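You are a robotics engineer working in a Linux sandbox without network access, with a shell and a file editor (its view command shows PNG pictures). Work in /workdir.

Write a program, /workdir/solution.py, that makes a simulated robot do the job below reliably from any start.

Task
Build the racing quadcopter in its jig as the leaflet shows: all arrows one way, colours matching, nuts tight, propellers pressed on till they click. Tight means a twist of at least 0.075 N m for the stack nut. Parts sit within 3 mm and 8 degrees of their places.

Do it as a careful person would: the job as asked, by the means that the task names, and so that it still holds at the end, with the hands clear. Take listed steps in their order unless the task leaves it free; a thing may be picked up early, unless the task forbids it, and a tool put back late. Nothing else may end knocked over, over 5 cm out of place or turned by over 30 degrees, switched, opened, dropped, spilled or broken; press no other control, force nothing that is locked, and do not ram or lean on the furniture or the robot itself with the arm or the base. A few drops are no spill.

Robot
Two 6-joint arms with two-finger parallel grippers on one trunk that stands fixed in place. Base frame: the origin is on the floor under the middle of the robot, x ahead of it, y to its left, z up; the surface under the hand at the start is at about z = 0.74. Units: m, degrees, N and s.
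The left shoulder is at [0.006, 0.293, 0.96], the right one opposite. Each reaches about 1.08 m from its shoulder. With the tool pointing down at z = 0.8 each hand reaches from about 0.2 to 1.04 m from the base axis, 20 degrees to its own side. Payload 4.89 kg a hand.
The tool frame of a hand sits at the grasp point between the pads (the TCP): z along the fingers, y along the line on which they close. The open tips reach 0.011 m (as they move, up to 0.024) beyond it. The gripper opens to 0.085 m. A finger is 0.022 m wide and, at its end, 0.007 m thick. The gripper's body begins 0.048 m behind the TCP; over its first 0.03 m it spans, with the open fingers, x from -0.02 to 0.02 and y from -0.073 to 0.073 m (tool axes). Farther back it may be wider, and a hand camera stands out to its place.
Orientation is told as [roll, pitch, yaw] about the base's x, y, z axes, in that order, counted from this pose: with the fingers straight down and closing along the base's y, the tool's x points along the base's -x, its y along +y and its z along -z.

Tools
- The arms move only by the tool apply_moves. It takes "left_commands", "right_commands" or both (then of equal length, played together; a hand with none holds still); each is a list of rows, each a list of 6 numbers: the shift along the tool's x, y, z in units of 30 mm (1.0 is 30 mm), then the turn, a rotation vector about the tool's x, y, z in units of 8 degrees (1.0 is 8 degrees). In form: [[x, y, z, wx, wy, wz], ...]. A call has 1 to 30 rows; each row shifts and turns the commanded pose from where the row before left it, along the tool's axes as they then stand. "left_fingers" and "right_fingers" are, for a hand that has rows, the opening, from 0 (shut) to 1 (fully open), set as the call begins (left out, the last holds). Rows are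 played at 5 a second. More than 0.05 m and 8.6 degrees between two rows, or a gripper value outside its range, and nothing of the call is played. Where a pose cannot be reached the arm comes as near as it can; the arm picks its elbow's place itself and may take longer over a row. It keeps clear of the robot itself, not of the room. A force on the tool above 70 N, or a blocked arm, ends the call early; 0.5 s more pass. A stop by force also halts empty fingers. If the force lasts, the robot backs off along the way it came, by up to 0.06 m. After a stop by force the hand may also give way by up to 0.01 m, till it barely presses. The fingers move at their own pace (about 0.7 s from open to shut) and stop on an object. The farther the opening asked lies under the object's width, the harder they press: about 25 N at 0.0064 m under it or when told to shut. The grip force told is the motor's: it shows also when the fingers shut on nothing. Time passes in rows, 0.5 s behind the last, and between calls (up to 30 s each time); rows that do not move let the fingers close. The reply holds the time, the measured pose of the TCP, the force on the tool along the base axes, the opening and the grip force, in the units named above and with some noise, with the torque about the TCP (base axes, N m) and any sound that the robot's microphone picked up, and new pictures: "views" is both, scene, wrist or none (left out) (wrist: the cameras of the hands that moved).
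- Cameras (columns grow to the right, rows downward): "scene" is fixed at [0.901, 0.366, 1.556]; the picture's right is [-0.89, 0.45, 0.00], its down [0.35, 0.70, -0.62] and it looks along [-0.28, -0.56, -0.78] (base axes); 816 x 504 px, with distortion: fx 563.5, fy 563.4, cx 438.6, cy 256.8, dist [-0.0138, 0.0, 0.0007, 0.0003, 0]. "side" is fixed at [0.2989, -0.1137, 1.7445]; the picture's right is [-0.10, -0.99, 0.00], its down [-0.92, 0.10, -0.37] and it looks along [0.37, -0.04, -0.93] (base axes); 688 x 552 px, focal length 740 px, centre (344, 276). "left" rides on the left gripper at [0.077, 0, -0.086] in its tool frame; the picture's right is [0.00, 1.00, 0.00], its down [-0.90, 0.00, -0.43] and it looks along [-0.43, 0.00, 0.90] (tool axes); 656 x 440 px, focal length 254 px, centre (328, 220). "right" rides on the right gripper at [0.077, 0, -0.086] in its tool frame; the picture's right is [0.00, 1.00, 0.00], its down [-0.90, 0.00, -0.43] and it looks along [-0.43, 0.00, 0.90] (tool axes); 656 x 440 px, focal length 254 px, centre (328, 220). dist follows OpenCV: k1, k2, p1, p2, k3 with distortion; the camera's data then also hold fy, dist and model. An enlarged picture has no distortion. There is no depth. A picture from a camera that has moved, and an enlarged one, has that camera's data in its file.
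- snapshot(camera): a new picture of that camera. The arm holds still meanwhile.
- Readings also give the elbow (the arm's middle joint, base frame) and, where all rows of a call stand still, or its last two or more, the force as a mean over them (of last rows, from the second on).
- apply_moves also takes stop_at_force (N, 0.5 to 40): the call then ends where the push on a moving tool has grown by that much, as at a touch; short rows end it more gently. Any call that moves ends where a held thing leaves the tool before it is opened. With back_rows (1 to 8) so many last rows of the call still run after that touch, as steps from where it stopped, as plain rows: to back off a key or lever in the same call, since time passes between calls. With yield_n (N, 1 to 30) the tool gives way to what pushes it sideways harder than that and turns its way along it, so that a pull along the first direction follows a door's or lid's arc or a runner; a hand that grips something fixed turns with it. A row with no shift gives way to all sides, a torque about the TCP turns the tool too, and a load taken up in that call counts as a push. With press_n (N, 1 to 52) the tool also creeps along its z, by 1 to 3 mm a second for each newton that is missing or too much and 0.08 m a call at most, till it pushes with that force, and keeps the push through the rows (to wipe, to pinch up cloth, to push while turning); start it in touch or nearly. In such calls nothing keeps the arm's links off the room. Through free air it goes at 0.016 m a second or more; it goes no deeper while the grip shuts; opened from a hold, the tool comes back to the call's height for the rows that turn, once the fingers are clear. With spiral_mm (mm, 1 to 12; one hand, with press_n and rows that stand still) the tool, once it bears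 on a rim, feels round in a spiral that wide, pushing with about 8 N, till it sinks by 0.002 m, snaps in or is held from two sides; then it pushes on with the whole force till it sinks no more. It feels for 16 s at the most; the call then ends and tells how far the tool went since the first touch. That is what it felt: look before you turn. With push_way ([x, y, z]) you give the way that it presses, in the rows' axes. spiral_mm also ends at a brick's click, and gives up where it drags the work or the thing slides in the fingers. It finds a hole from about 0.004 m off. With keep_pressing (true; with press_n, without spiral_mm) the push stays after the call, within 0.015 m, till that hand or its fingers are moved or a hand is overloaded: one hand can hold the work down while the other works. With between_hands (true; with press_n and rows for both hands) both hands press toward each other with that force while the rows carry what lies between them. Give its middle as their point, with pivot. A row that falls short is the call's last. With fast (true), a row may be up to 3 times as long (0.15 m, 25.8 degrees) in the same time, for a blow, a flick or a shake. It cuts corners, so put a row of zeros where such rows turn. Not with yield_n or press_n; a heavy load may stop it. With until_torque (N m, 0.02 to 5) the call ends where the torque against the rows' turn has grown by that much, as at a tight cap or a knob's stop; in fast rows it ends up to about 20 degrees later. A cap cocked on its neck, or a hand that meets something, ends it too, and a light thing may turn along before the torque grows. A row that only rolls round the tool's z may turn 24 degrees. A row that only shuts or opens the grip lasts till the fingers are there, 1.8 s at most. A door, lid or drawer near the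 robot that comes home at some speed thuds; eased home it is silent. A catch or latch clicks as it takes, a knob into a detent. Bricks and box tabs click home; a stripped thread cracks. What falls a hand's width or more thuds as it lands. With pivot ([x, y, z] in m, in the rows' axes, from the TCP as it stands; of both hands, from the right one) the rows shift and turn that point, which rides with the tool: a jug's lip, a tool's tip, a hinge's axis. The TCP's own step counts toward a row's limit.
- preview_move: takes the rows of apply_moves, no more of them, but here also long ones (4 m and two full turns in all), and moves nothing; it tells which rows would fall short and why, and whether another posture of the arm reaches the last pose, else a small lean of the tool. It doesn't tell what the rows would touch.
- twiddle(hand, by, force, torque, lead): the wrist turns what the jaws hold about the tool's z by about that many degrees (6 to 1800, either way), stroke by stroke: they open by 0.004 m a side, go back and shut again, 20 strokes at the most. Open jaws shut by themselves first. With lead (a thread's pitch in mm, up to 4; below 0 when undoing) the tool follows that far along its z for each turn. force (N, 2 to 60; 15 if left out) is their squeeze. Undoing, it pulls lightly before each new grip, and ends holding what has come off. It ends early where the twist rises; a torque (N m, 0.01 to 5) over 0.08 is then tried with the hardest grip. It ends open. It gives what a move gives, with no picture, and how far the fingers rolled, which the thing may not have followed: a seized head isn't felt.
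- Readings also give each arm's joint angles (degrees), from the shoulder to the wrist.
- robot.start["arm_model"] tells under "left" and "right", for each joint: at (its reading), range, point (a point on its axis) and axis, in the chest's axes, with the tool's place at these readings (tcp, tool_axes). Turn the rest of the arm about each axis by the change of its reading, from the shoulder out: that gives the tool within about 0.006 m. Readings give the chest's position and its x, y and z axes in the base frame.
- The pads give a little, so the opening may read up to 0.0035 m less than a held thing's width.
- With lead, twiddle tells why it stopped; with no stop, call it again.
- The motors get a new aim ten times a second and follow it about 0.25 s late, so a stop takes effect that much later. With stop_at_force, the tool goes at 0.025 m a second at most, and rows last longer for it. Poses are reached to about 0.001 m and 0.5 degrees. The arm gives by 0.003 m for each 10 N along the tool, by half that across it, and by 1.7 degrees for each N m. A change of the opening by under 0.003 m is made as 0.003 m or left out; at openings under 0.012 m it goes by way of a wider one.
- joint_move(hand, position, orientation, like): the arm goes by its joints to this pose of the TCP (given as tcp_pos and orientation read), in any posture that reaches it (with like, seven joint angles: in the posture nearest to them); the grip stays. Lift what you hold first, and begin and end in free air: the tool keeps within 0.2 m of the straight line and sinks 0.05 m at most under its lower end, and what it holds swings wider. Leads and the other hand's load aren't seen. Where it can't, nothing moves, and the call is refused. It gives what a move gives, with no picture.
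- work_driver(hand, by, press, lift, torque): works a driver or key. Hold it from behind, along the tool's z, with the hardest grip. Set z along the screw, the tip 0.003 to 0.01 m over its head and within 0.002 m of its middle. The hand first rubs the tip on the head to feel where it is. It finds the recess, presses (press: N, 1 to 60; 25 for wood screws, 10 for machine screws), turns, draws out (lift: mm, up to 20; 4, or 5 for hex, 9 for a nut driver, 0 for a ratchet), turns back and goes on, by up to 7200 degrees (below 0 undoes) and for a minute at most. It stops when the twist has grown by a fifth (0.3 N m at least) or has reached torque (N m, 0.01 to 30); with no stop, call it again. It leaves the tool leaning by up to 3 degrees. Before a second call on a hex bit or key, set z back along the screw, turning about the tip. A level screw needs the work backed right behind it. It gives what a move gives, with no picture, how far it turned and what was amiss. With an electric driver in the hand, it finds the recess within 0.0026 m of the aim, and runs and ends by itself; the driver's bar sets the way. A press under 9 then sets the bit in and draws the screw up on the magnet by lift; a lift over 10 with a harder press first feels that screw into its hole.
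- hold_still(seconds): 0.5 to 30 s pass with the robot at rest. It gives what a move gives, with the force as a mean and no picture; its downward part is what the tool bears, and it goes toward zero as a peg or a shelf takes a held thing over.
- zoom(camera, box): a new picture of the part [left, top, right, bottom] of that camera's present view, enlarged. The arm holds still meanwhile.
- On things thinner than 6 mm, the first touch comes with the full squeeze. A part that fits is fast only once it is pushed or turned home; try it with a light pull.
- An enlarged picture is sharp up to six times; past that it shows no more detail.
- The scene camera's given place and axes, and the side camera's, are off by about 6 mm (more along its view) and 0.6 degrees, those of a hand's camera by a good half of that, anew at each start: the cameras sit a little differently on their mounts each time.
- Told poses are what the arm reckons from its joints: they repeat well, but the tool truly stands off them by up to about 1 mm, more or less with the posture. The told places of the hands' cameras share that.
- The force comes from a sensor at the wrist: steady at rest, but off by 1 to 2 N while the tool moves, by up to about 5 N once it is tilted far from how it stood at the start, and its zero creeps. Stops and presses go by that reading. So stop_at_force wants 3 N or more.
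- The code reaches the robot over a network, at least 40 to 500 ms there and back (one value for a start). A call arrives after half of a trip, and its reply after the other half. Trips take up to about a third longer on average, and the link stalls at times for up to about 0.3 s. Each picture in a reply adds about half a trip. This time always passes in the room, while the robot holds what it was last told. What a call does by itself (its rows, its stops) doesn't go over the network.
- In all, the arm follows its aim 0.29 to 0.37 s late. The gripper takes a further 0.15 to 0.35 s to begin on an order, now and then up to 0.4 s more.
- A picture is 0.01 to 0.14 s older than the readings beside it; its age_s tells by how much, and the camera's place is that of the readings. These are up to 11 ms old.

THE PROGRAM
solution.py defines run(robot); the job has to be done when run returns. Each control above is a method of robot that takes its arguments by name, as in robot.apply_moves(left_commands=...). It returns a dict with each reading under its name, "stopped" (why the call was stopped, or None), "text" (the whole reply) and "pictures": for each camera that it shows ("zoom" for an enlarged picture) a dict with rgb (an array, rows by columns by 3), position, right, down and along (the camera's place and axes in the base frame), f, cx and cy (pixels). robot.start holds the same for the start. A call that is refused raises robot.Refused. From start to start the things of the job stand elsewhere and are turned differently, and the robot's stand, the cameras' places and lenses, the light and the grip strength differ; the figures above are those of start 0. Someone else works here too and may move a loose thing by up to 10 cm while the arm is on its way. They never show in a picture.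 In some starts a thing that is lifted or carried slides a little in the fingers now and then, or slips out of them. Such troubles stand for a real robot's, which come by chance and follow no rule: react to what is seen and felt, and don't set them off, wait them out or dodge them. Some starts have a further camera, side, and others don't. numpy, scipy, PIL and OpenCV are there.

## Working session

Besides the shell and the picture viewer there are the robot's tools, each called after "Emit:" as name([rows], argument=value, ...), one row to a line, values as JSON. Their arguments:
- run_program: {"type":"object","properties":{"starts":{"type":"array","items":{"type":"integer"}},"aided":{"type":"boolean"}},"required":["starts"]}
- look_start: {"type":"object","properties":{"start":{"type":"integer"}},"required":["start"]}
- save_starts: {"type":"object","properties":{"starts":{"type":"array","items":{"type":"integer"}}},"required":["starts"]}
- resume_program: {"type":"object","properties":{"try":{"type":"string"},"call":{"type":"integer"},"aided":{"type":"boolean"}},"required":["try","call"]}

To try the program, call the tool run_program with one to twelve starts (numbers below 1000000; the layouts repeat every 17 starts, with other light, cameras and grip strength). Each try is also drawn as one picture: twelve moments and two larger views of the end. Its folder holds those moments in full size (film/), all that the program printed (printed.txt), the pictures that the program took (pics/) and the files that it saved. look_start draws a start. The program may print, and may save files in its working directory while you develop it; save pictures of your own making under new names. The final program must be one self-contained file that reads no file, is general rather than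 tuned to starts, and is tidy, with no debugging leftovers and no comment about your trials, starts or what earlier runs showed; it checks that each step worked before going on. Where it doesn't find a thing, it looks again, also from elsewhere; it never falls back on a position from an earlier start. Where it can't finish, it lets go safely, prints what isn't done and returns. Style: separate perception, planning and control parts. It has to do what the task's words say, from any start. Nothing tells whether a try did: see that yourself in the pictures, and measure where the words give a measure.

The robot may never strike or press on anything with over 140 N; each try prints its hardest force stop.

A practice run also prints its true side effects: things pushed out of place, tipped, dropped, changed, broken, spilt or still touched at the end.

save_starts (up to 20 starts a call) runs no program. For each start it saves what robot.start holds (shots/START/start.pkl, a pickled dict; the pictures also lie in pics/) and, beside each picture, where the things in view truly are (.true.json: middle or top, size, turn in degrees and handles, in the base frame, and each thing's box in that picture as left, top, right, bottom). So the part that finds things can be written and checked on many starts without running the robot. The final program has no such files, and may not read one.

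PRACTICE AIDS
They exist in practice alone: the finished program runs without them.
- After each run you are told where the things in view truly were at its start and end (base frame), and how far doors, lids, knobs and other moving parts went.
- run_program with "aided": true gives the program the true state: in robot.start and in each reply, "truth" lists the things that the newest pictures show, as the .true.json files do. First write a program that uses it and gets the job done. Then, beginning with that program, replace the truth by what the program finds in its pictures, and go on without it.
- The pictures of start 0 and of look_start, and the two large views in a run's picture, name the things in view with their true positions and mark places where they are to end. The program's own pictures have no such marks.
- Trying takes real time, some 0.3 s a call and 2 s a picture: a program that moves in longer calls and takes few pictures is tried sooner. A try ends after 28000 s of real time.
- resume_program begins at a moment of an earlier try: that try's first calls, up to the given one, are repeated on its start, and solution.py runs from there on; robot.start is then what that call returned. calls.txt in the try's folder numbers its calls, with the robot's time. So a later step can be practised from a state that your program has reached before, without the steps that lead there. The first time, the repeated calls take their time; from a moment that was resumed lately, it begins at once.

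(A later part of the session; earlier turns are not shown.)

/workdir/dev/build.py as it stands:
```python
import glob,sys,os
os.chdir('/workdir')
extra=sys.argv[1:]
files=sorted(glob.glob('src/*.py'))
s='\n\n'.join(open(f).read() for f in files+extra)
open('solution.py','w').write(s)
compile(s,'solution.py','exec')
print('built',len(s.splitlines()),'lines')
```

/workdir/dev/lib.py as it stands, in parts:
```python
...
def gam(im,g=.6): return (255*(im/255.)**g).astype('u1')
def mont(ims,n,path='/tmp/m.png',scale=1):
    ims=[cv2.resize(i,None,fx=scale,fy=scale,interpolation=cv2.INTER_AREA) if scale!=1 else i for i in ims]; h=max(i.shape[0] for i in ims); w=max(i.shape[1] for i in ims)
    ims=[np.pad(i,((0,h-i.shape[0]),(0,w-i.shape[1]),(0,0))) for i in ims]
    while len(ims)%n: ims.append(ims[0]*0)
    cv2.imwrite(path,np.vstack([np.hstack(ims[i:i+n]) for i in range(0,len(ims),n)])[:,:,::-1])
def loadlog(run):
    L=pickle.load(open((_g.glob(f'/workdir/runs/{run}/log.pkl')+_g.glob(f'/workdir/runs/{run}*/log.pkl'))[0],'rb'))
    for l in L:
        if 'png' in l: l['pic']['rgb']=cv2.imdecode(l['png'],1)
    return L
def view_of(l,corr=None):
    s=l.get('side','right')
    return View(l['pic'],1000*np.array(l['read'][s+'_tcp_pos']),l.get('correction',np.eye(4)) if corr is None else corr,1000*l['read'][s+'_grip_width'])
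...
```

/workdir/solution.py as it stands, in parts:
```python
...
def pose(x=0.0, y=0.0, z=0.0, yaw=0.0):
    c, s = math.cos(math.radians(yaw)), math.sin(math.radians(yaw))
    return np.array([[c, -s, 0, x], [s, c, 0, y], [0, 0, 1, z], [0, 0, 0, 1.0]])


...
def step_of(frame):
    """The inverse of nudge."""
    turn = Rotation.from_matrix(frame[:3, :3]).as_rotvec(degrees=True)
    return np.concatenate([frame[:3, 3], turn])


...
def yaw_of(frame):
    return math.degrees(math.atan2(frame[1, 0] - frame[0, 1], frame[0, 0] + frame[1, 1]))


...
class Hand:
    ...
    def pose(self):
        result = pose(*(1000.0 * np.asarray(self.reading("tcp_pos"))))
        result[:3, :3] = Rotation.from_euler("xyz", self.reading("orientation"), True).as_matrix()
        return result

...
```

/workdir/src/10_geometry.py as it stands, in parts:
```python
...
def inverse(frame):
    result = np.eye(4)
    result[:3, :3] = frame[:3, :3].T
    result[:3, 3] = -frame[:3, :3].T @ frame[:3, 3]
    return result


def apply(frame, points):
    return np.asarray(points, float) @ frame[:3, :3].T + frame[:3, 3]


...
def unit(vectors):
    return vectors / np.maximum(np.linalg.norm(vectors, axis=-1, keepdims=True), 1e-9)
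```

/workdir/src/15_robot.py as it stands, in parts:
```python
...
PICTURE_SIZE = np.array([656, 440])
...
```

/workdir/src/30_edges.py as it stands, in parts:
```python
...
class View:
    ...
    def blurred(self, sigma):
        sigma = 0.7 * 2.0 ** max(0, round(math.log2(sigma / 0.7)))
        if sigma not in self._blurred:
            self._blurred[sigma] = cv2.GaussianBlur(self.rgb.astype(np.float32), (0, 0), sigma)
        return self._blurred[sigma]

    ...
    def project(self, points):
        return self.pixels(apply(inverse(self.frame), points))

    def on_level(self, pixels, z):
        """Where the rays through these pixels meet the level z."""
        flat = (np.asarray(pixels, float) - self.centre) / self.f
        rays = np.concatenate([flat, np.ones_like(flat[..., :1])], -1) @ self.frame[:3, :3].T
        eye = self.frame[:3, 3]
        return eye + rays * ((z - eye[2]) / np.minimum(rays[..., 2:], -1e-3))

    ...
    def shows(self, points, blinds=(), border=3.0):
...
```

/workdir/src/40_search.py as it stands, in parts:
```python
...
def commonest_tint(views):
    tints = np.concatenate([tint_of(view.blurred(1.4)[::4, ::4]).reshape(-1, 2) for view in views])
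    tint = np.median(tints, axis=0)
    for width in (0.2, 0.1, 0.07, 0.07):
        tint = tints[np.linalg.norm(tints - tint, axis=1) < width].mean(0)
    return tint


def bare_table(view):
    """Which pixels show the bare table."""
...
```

```bash
cd /workdir; cat >> dev/trace.py <<'E'
def f6(F): return np.round([*F[:3,3],yaw_of(F),*step_of(F@pose(yaw=-yaw_of(F)))[3:5]],2).tolist()
E
cat >> dev/build.py <<'E'
import symtable,builtins,ast
top=symtable.symtable(s,'solution.py','exec')
known={x.get_name() for x in top.get_symbols() if x.is_assigned() or x.is_imported() or x.is_namespace()}|set(dir(builtins))
used=set()
def walk(t):
    for x in t.get_symbols():
        if x.is_global() and x.is_referenced():
            used.add(x.get_name())
            if x.get_name() not in known: print('UNDEFINED',x.get_name(),'in',t.get_name())
    for c in t.get_children(): walk(c)
walk(top)
tree=ast.parse(s)
attrs={n.attr for n in ast.walk(tree) if isinstance(n,ast.Attribute)}
if not extra:
    print('unused:',[x.get_name() for x in top.get_symbols() if x.get_name() not in used and x.get_name()!='run' and not x.is_referenced()],
      [m.name for c in tree.body if isinstance(c,ast.ClassDef) for m in c.body if isinstance(m,ast.FunctionDef) and m.name not in attrs and not m.name.startswith('__')])
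E
python3 dev/build.py dev/trace.py dev/e12.py
```

```text
built 956 lines
```

Emit:
run_program(starts=[3,7,11])

```text
start 3: the program ran to its end; ended at 56 s after 33 calls; force stops 0; side effects: none; picture: runs/018_start3/film.png
truly, at the start (base frame, m): bottom plate middle [0.623, 0.028, 0.766], turned -83.0 degrees; motor arm middle [0.558, 0.289, 0.755], turned -124.0 degrees; spacer sleeve middle [0.52, -0.137, 0.746], turned 152.0 degrees; motor arm middle [0.715, 0.027, 0.755], turned -93.0 degrees; spacer sleeve middle [0.719, 0.189, 0.746], turned -95.0 degrees; motor arm middle [1.003, 0.085, 0.755], turned -179.0 degrees; spacer sleeve middle [0.808, -0.115, 0.746], turned 179.0 degrees; motor arm middle [0.796, 0.07, 0.755], turned 92.0 degrees; spacer sleeve middle [0.553, -0.058, 0.746], turned -105.0 degrees; speed controller middle [0.79, -0.212, 0.744], turned -99.0 degrees; flight controller middle [0.685, -0.336, 0.746], turned -162.0 degrees; top plate middle [0.78, -0.38, 0.747], turned -91.0 degrees; push-on propeller middle [0.363, -0.294, 0.746], turned -159.0 degrees; stack nut middle [0.467, -0.144, 0.746], turned 67.0 degrees; push-on propeller middle [0.752, -0.545, 0.746], turned -131.0 degrees; stack nut middle [0.75, -0.32, 0.746], turned -169.0 degrees
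truly, at the end (base frame, m): bottom plate middle [0.623, 0.028, 0.766], turned -83.0 degrees; motor arm middle [0.558, 0.289, 0.755], turned -124.0 degrees; spacer sleeve middle [0.52, -0.137, 0.746], turned 152.0 degrees; motor arm middle [0.715, 0.027, 0.755], turned -93.0 degrees; spacer sleeve middle [0.719, 0.189, 0.746], turned -95.0 degrees; motor arm middle [1.003, 0.085, 0.755], turned -179.0 degrees; spacer sleeve middle [0.808, -0.115, 0.746], turned 179.0 degrees; motor arm middle [0.796, 0.07, 0.755], turned 92.0 degrees; spacer sleeve middle [0.553, -0.058, 0.746], turned -105.0 degrees; speed controller middle [0.79, -0.212, 0.744], turned -99.0 degrees; flight controller middle [0.685, -0.336, 0.746], turned -162.0 degrees; top plate middle [0.78, -0.38, 0.747], turned -91.0 degrees; push-on propeller middle [0.363, -0.294, 0.746], turned -159.0 degrees; stack nut middle [0.467, -0.144, 0.746], turned 67.0 degrees; push-on propeller middle [0.752, -0.545, 0.746], turned -131.0 degrees; stack nut middle [0.75, -0.32, 0.746], turned -169.0 degrees
[668.2, -180.6, 734.08, -103.02, 0.0, 0.0]
[-0.44  0.39 -7.34  0.17 -0.01 -0.1 ] [664.78, -181.32, 740.66, -102.93, 0.0, 0.0] 0.9888816219751472
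touch 740.0691428134093 [ 0.1 -0.4 -0.9] 0.0
real 45

start 7: the program ran to its end; ended at 54 s after 33 calls; force stops 0; side effects: none; picture: runs/018_start7/film.png
truly, at the start (base frame, m): bottom plate middle [0.878, -0.094, 0.766], turned -99.0 degrees; motor arm middle [0.6, 0.07, 0.755], turned 83.0 degrees; spacer sleeve middle [0.489, -0.202, 0.746], turned -167.0 degrees; motor arm middle [0.792, 0.035, 0.755], turned 75.0 degrees; spacer sleeve middle [0.548, -0.173, 0.746], turned -29.0 degrees; motor arm middle [0.701, 0.159, 0.755], turned -7.0 degrees; spacer sleeve middle [0.51, -0.093, 0.746], turned 59.0 degrees; motor arm middle [0.966, 0.027, 0.755], turned 173.0 degrees; spacer sleeve middle [0.846, -0.272, 0.746], turned -8.0 degrees; speed controller middle [0.746, -0.078, 0.744], turned 164.0 degrees; flight controller middle [0.815, -0.375, 0.746], turned -138.0 degrees; top plate middle [0.806, -0.467, 0.747], turned -179.0 degrees; push-on propeller middle [0.545, -0.634, 0.746], turned 37.0 degrees; stack nut middle [0.722, -0.377, 0.746], turned 146.0 degrees; push-on propeller middle [0.528, -0.415, 0.746], turned 72.0 degrees; stack nut middle [0.622, -0.125, 0.746], turned 48.0 degrees
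truly, at the end (base frame, m): bottom plate middle [0.878, -0.094, 0.766], turned -99.0 degrees; motor arm middle [0.6, 0.07, 0.755], turned 83.0 degrees; spacer sleeve middle [0.489, -0.202, 0.746], turned -167.0 degrees; motor arm middle [0.792, 0.035, 0.755], turned 75.0 degrees; spacer sleeve middle [0.548, -0.173, 0.746], turned -29.0 degrees; motor arm middle [0.701, 0.159, 0.755], turned -7.0 degrees; spacer sleeve middle [0.51, -0.093, 0.746], turned 59.0 degrees; motor arm middle [0.966, 0.027, 0.755], turned 173.0 degrees; spacer sleeve middle [0.846, -0.272, 0.746], turned -8.0 degrees; speed controller middle [0.746, -0.078, 0.744], turned 164.0 degrees; flight controller middle [0.815, -0.375, 0.746], turned -138.0 degrees; top plate middle [0.806, -0.467, 0.747], turned -179.0 degrees; push-on propeller middle [0.545, -0.634, 0.746], turned 37.0 degrees; stack nut middle [0.722, -0.377, 0.746], turned 146.0 degrees; push-on propeller middle [0.528, -0.415, 0.746], turned 72.0 degrees; stack nut middle [0.622, -0.125, 0.746], turned 48.0 degrees
[715.99, -230.26, 737.54, -102.69, 0.0, 0.0]
[ 0.23 -0.77 -4.95 -0.12 -0.08 -0.12] [714.62, -231.05, 741.09, -102.55, 0.0, 0.0] 0.9852374839537869
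touch 740.2691428134093 [0.  0.5 0.6] 0.0
real 44

start 11: the program ran to its end; ended at 66 s after 33 calls; force stops 0; side effects: none; picture: runs/018_start11/film.png
truly, at the start (base frame, m): bottom plate middle [0.897, -0.18, 0.766], turned -96.0 degrees; motor arm middle [0.582, 0.019, 0.755], turned 54.0 degrees; spacer sleeve middle [0.669, 0.05, 0.746], turned -114.0 degrees; motor arm middle [0.781, 0.013, 0.755], turned 174.0 degrees; spacer sleeve middle [0.746, -0.091, 0.746], turned 87.0 degrees; motor arm middle [0.931, -0.007, 0.755], turned 176.0 degrees; spacer sleeve middle [0.767, -0.412, 0.746], turned 178.0 degrees; motor arm middle [0.953, 0.107, 0.755], turned 171.0 degrees; spacer sleeve middle [0.628, -0.153, 0.746], turned -67.0 degrees; speed controller middle [0.848, -0.319, 0.744], turned -101.0 degrees; flight controller middle [0.854, -0.425, 0.746], turned -106.0 degrees; top plate middle [0.882, -0.631, 0.747], turned -168.0 degrees; push-on propeller middle [0.551, -0.304, 0.746], turned 98.0 degrees; stack nut middle [0.576, -0.521, 0.746], turned 122.0 degrees; push-on propeller middle [0.456, -0.378, 0.746], turned 105.0 degrees; stack nut middle [0.588, -0.575, 0.746], turned -35.0 degrees
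truly, at the end (base frame, m): bottom plate middle [0.897, -0.18, 0.766], turned -96.0 degrees; motor arm middle [0.582, 0.019, 0.755], turned 54.0 degrees; spacer sleeve middle [0.669, 0.05, 0.746], turned -114.0 degrees; motor arm middle [0.781, 0.013, 0.755], turned 174.0 degrees; spacer sleeve middle [0.746, -0.091, 0.746], turned 87.0 degrees; motor arm middle [0.931, -0.007, 0.755], turned 176.0 degrees; spacer sleeve middle [0.767, -0.412, 0.746], turned 178.0 degrees; motor arm middle [0.953, 0.107, 0.755], turned 171.0 degrees; spacer sleeve middle [0.628, -0.153, 0.746], turned -67.0 degrees; speed controller middle [0.848, -0.319, 0.744], turned -101.0 degrees; flight controller middle [0.854, -0.425, 0.746], turned -106.0 degrees; top plate middle [0.882, -0.631, 0.747], turned -168.0 degrees; push-on propeller middle [0.551, -0.304, 0.746], turned 98.0 degrees; stack nut middle [0.576, -0.521, 0.746], turned 122.0 degrees; push-on propeller middle [0.456, -0.378, 0.746], turned 105.0 degrees; stack nut middle [0.588, -0.575, 0.746], turned -35.0 degrees
[715.43, -282.48, 744.04, -102.82, 0.0, 0.0]
[ 0.09 -0.3   4.9   0.39  0.03 -0.14] [714.52, -281.59, 739.46, -102.61, 0.0, 0.0] 0.9508928571428571
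touch 739.9691428134093 [ 0.8 -0.5 -0.3] 0.0
real 50
```

```bash
cd /workdir; cat > src/45_room.py <<'E'
# ======================================================================================
# Perception: tall things and walls
# ======================================================================================

def tall_points(first, second, table):
    """Points on things well above the table, from two pictures taken side by side."""
    lens = np.array([[first.f, 0, first.centre[0]], [0, first.f, first.centre[1]], [0, 0, 1]])
    between = inverse(first.frame) @ second.frame
    greys = [cv2.cvtColor(view.rgb, cv2.COLOR_RGB2GRAY) for view in (first, second)]
    greys[1] = cv2.warpPerspective(greys[1], lens @ between[:3, :3] @ np.linalg.inv(lens),
                                   greys[1].shape[::-1], borderMode=cv2.BORDER_REPLICATE)
    span = 80
    matcher = cv2.StereoSGBM_create(0, span, 5, 200, 1600, 1, 31, 15, 300, 1)
    padded = [np.pad(grey, ((0, 0), (span, 0)), "edge") for grey in greys]
    shift = matcher.compute(*padded)[:, span:] / 16.0
    light = np.log(cv2.GaussianBlur(greys[0].astype(np.float32), (0, 0), 1.0) + 20.0)
    rows, columns = np.nonzero((np.abs(np.gradient(light, axis=1)) > 0.035) & (shift > 8.0))
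    depth = first.f * between[0, 3] / shift[rows, columns]
    flat = (np.stack([columns, rows], 1) - first.centre) / first.f
    points = apply(first.frame, np.column_stack([flat * depth[:, None], depth]))
    return points[(points[:, 2] > table + 40.0) & (depth < 750.0) & first.shows(points)
                  & second.shows(points)]


def table_edges(view, table):
    """The long edges at which the table ends, each as its outward normal and its offset."""
    light = np.log(view.blurred(0.7).mean(-1) + 10.0)
    slope = np.dstack(np.gradient(light)[::-1])
    sharp = cv2.Canny(*(np.int16(1000 * slope[..., axis]) for axis in (0, 1)), 20, 40, L2gradient=True)
    pixels = np.argwhere(sharp)[:, ::-1].astype(float)
    darker = -unit(slope[sharp > 0])
    bare = bare_table(view)
    inside = np.clip(np.round(pixels - 6 * darker), 0, PICTURE_SIZE - 1).astype(int)
    points = view.on_level(pixels, table)[:, :2]
    ways = view.on_level(pixels + darker[:, ::-1] * [1, -1], table)[:, :2] - points
    across = unit(view.on_level(pixels + darker, table)[:, :2] - points)
    normals = unit(ways)[:, ::-1] * [1, -1]
    normals *= np.sign((normals * across).sum(1))[:, None]
    away = points - view.frame[:2, 3]
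    free = bare[inside[:, 1], inside[:, 0]] & (np.linalg.norm(away, axis=1) < 900.0) \
        & ((normals * away).sum(1) > 0)
    edges = []
    while free.sum() > 100:
        best = None
        for angle in np.radians(np.arange(0.0, 360.0, 1.0)):
            normal = np.array([math.cos(angle), math.sin(angle)])
            chosen = free & (normals @ normal > 0.95)
            if chosen.sum() > 100:
                offsets = points[chosen] @ normal
                counts, bins = np.histogram(offsets, np.arange(offsets.min(), offsets.max() + 8, 4))
                counts = counts + np.append(counts[1:], 0)
                if best is None or counts.max() > best[0]:
                    best = (counts.max(), normal, bins[counts.argmax() + 1])
        if best is None or best[0] < 100:
            break
        _, normal, offset = best
        on_line = free & (np.abs(points @ normal - offset) < 8.0) & (normals @ normal > 0.9)
        length = 10.0 * len(np.unique(points[on_line] @ [normal[1], -normal[0]] // 10.0))
        edges.append((normal, offset, length))
        free &= ~on_line
    return edges
E
cat > /tmp/a.py <<'E'
exec(open('/workdir/dev/lib.py').read())
ims=[]
for n,c in ((3,[-0.44,0.39,-7.34,0.17,-0.01,-0.1]),(7,[0.23,-0.77,-4.95,-0.12,-0.08,-0.12]),(11,[0.09,-0.3,4.9,0.39,0.03,-0.14])):
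    L=loadlog(f'018_start{n}'); V=[view_of(l) for l in L]
    for v in V: v.table_tint=commonest_tint([v])
    H=np.zeros((400,470,3),'u1')
    for a in (0,2,10):
        t=time.time(); P=tall_points(V[a],V[a+1],740); E=table_edges(V[a],740)
        print(n,a,len(P),np.percentile(P[:,2],[50,90,99,100]) if len(P) else '',[(round(math.degrees(math.atan2(e[0][1],e[0][0]))),round(e[1]),e[2]) for e in E],round(time.time()-t,1))
        for p in P[np.argsort(P[:,2])]:
            i,j=int((1400-p[0])/3),int((600-p[1])/3)
            if 0<=i<400 and 0<=j<470: H[i,j]=cv2.applyColorMap(np.uint8([[np.clip((p[2]-740)*.8,0,255)]]),cv2.COLORMAP_JET)[0,0,::-1]
        if n==3: ims.append(gam(V[a].rgb,.7))
    ims.append(H)
mont([cv2.resize(i,(470,315)) for i in ims[:3]]+ims[3:],3)
E
python3 /tmp/a.py
```

```text
3 0 2260 [841.19 886.62 901.13 907.23] [(-103, 582, 550.0), (-17, 857, 550.0), (-17, 837, 520.0), (-10, 587, 440.0), (-17, 881, 530.0), (-13, 1102, 380.0), (77, -132, 220.0), (-14, 810, 310.0)] 0.4
3 2 7506 [856.18 934.44 946.55 953.35] [(-12, 899, 990.0), (-17, 836, 480.0), (78, 541, 300.0), (-17, 880, 580.0), (-13, 1100, 360.0), (-18, 966, 320.0), (-17, 856, 400.0), (-18, 982, 310.0), (-15, 724, 350.0), (-11, 854, 300.0), (-17, 1020, 330.0)] 0.6
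3 10 6640 [842.32 899.28 932.3  939.46] [(-12, 894, 680.0), (-11, 772, 520.0), (-23, 825, 480.0), (78, 538, 260.0), (-104, -86, 260.0), (147, -324, 140.0), (-13, 675, 230.0), (-14, 1089, 290.0)] 0.4
7 0 2647 [837.16 871.14 894.79 897.37] [(-103, 619, 570.0), (-13, 945, 350.0), (-13, 645, 200.0)] 0.2
7 2 4658 [839.1  899.46 924.33 929.92] [(-13, 950, 630.0), (-13, 1158, 440.0), (78, 504, 280.0), (-12, 650, 350.0), (-54, 755, 190.0)] 0.3
7 10 6118 [840.72 896.06 924.49 936.74] [(-13, 644, 550.0), (-15, 953, 880.0), (-101, -3, 340.0), (-15, 793, 550.0), (-13, 752, 500.0), (166, -587, 400.0), (-15, 937, 690.0), (-16, 843, 610.0), (79, 487, 340.0), (163, -468, 260.0), (-33, 641, 600.0), (166, -571, 390.0)] 0.8
11 0 3594 [840.29 878.59 925.68 928.09] [(-103, 677, 620.0), (-12, 974, 620.0), (-11, 655, 280.0)] 0.2
11 2 4260 [ 839.83  897.66  939.31 1091.05] [(-12, 975, 870.0), (-12, 655, 370.0), (-13, 1185, 480.0), (77, 475, 310.0), (-7, 875, 640.0), (141, -451, 300.0), (-20, 1000, 460.0), (-13, 993, 490.0)] 0.3
11 10 6326 [830.79 886.16 930.51 936.22] [(-13, 653, 630.0), (-14, 968, 720.0), (-16, 913, 520.0), (-11, 843, 670.0), (-103, 14, 240.0), (77, 472, 340.0), (-15, 874, 480.0), (-47, 378, 390.0)] 0.5
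```

View /tmp/m.png

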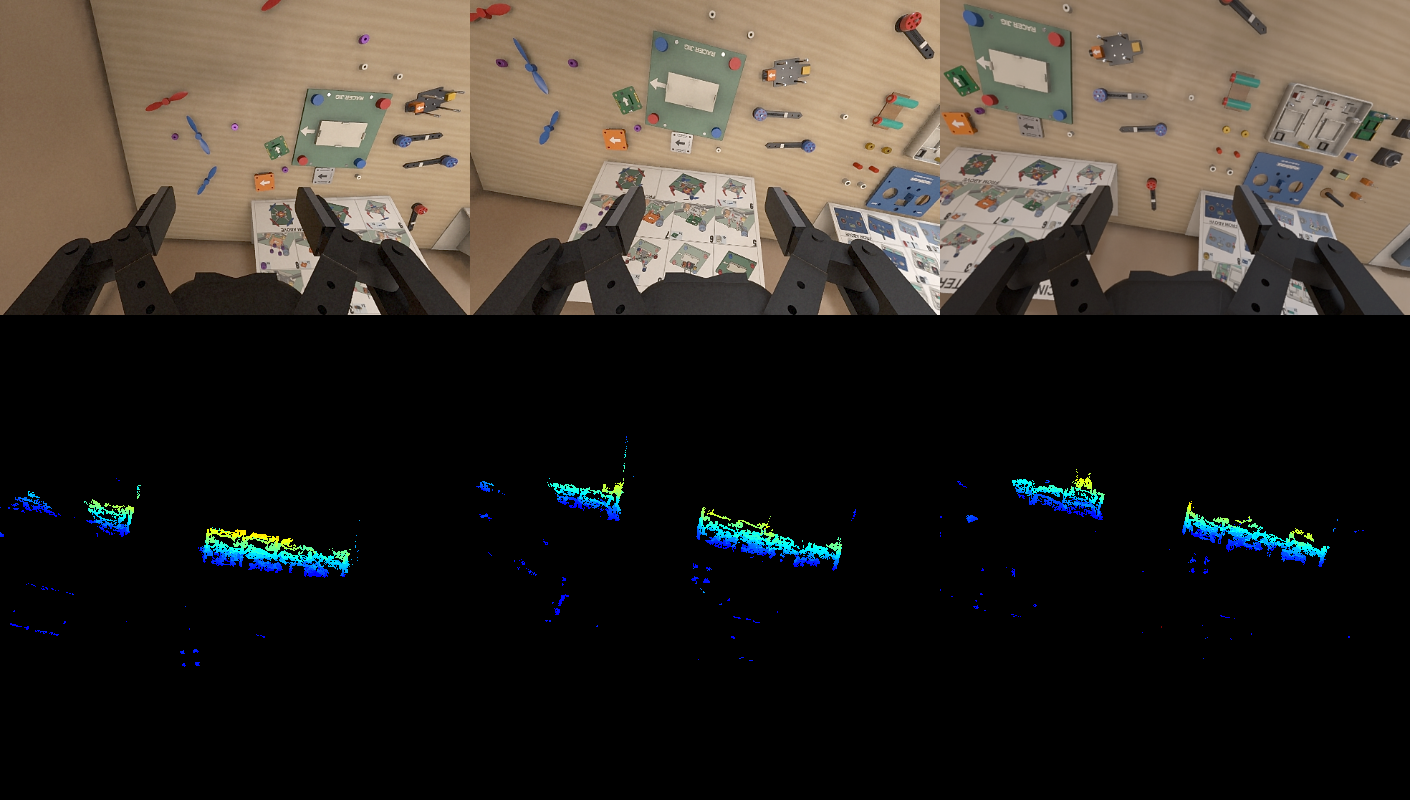

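```bash
cd /workdir; python3 - <<'E'
s=open('/workdir/src/45_room.py').read()
s=s[:s.index('def table_edges')]+'''def table_edges(view, table):
    """The long lines at which the bare table steps into shade: each an outward normal and offset."""
    light = np.log(view.blurred(0.7).mean(-1) + 10.0)
    slope = np.dstack(np.gradient(light)[::-1])
    sharp = cv2.Canny(*(np.int16(1000 * slope[..., axis]) for axis in (0, 1)), 35, 60,
                      L2gradient=True) > 0
    pixels, darker = np.argwhere(sharp)[:, ::-1], -unit(slope[sharp])
    inside = np.clip(np.round(pixels - 6 * darker), 0, PICTURE_SIZE - 1).astype(int)
    eye = view.frame[:2, 3]
    points = view.on_level(pixels, table)
    outward = (darker * (pixels - view.project([*eye, table]))).sum(1) > 0
    sharp[sharp] = keep = bare_table(view)[inside[:, 1], inside[:, 0]] & outward \\
        & view.shows(points) & (np.linalg.norm(points[:, :2] - eye, axis=1) < 1200.0)
    lines = cv2.HoughLines(sharp.astype(np.uint8), 1.5, math.radians(0.25), 80)
    edges = []
    for rho, theta in [] if lines is None else lines[:30, 0]:
        across = np.array([math.cos(theta), math.sin(theta)])
        chosen = points[keep & (np.abs(pixels @ across - rho) < 1.5) & (np.abs(darker @ across) > 0.9), :2]
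        if len(chosen) > 80:
            along, normal = np.linalg.svd(chosen - chosen.mean(0), full_matrices=False)[2]
            normal = normal * np.sign((chosen.mean(0) - eye) @ normal)
            if 10.0 * len(np.unique(chosen @ along // 10.0)) > 300.0:
                edges.append((normal, float(chosen.mean(0) @ normal)))
    return edges
'''
open('/workdir/src/45_room.py','w').write(s)
E
cat > /tmp/a.py <<'E'
exec(open('/workdir/dev/lib.py').read())
for n in (3,7,11):
    L=loadlog(f'018_start{n}'); V=[view_of(l) for l in L]
    for v in V: v.table_tint=commonest_tint([v])
    for a in (0,1,2,10):
        E=table_edges(V[a],740)
        print(n,a,sorted({(round(math.degrees(math.atan2(e[0][1],e[0][0]))),round(e[1],-1)) for e in E}))
for n in range(1,13):
    L=loadlog(f'016_start{n}'); V=[view_of(l) for l in L[:3]]
    for v in V: v.table_tint=commonest_tint([v])
    print(n,[sorted({(round(math.degrees(math.atan2(e[0][1],e[0][0]))),round(e[1],-1)) for e in table_edges(v,740)}) for v in V])
E
python3 /tmp/a.py
```

```text
3 0 [(-103, 580.0), (-13, 1100.0)]
3 1 [(-103, 580.0)]
3 2 [(-13, 1100.0), (-12, 1100.0), (-7, 880.0)]
3 10 [(-8, 880.0), (-7, 880.0), (-6, 880.0)]
7 0 [(-103, 630.0), (-102, 630.0)]
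7 1 [(-103, 620.0), (-103, 630.0), (-102, 630.0)]
7 2 [(-13, 950.0), (-13, 1160.0)]
7 10 [(-13, 640.0), (-13, 650.0), (-13, 950.0), (-12, 650.0)]
11 0 [(-103, 680.0)]
11 1 [(-103, 680.0)]
11 2 [(-14, 980.0), (-13, 1180.0), (-12, 660.0), (-12, 1170.0)]
11 10 [(-13, 650.0), (-13, 660.0), (-12, 660.0)]
1 [[(-103, 580.0)], [], []]
2 [[(-102, 590.0)], [], [(-13, 1100.0)]]
3 [[(-103, 580.0)], [], [(-13, 1100.0), (-13, 1110.0)]]
4 [[(-103, 590.0)], [], []]
5 [[], [], []]
6 [[(-103, 590.0)], [], [(-13, 1100.0)]]
7 [[], [], []]
8 [[(-103, 580.0)], [], [(-13, 1110.0)]]
9 [[], [], []]
10 [[], [], []]
11 [[], [], []]
12 [[(-103, 580.0)], [], []]
```

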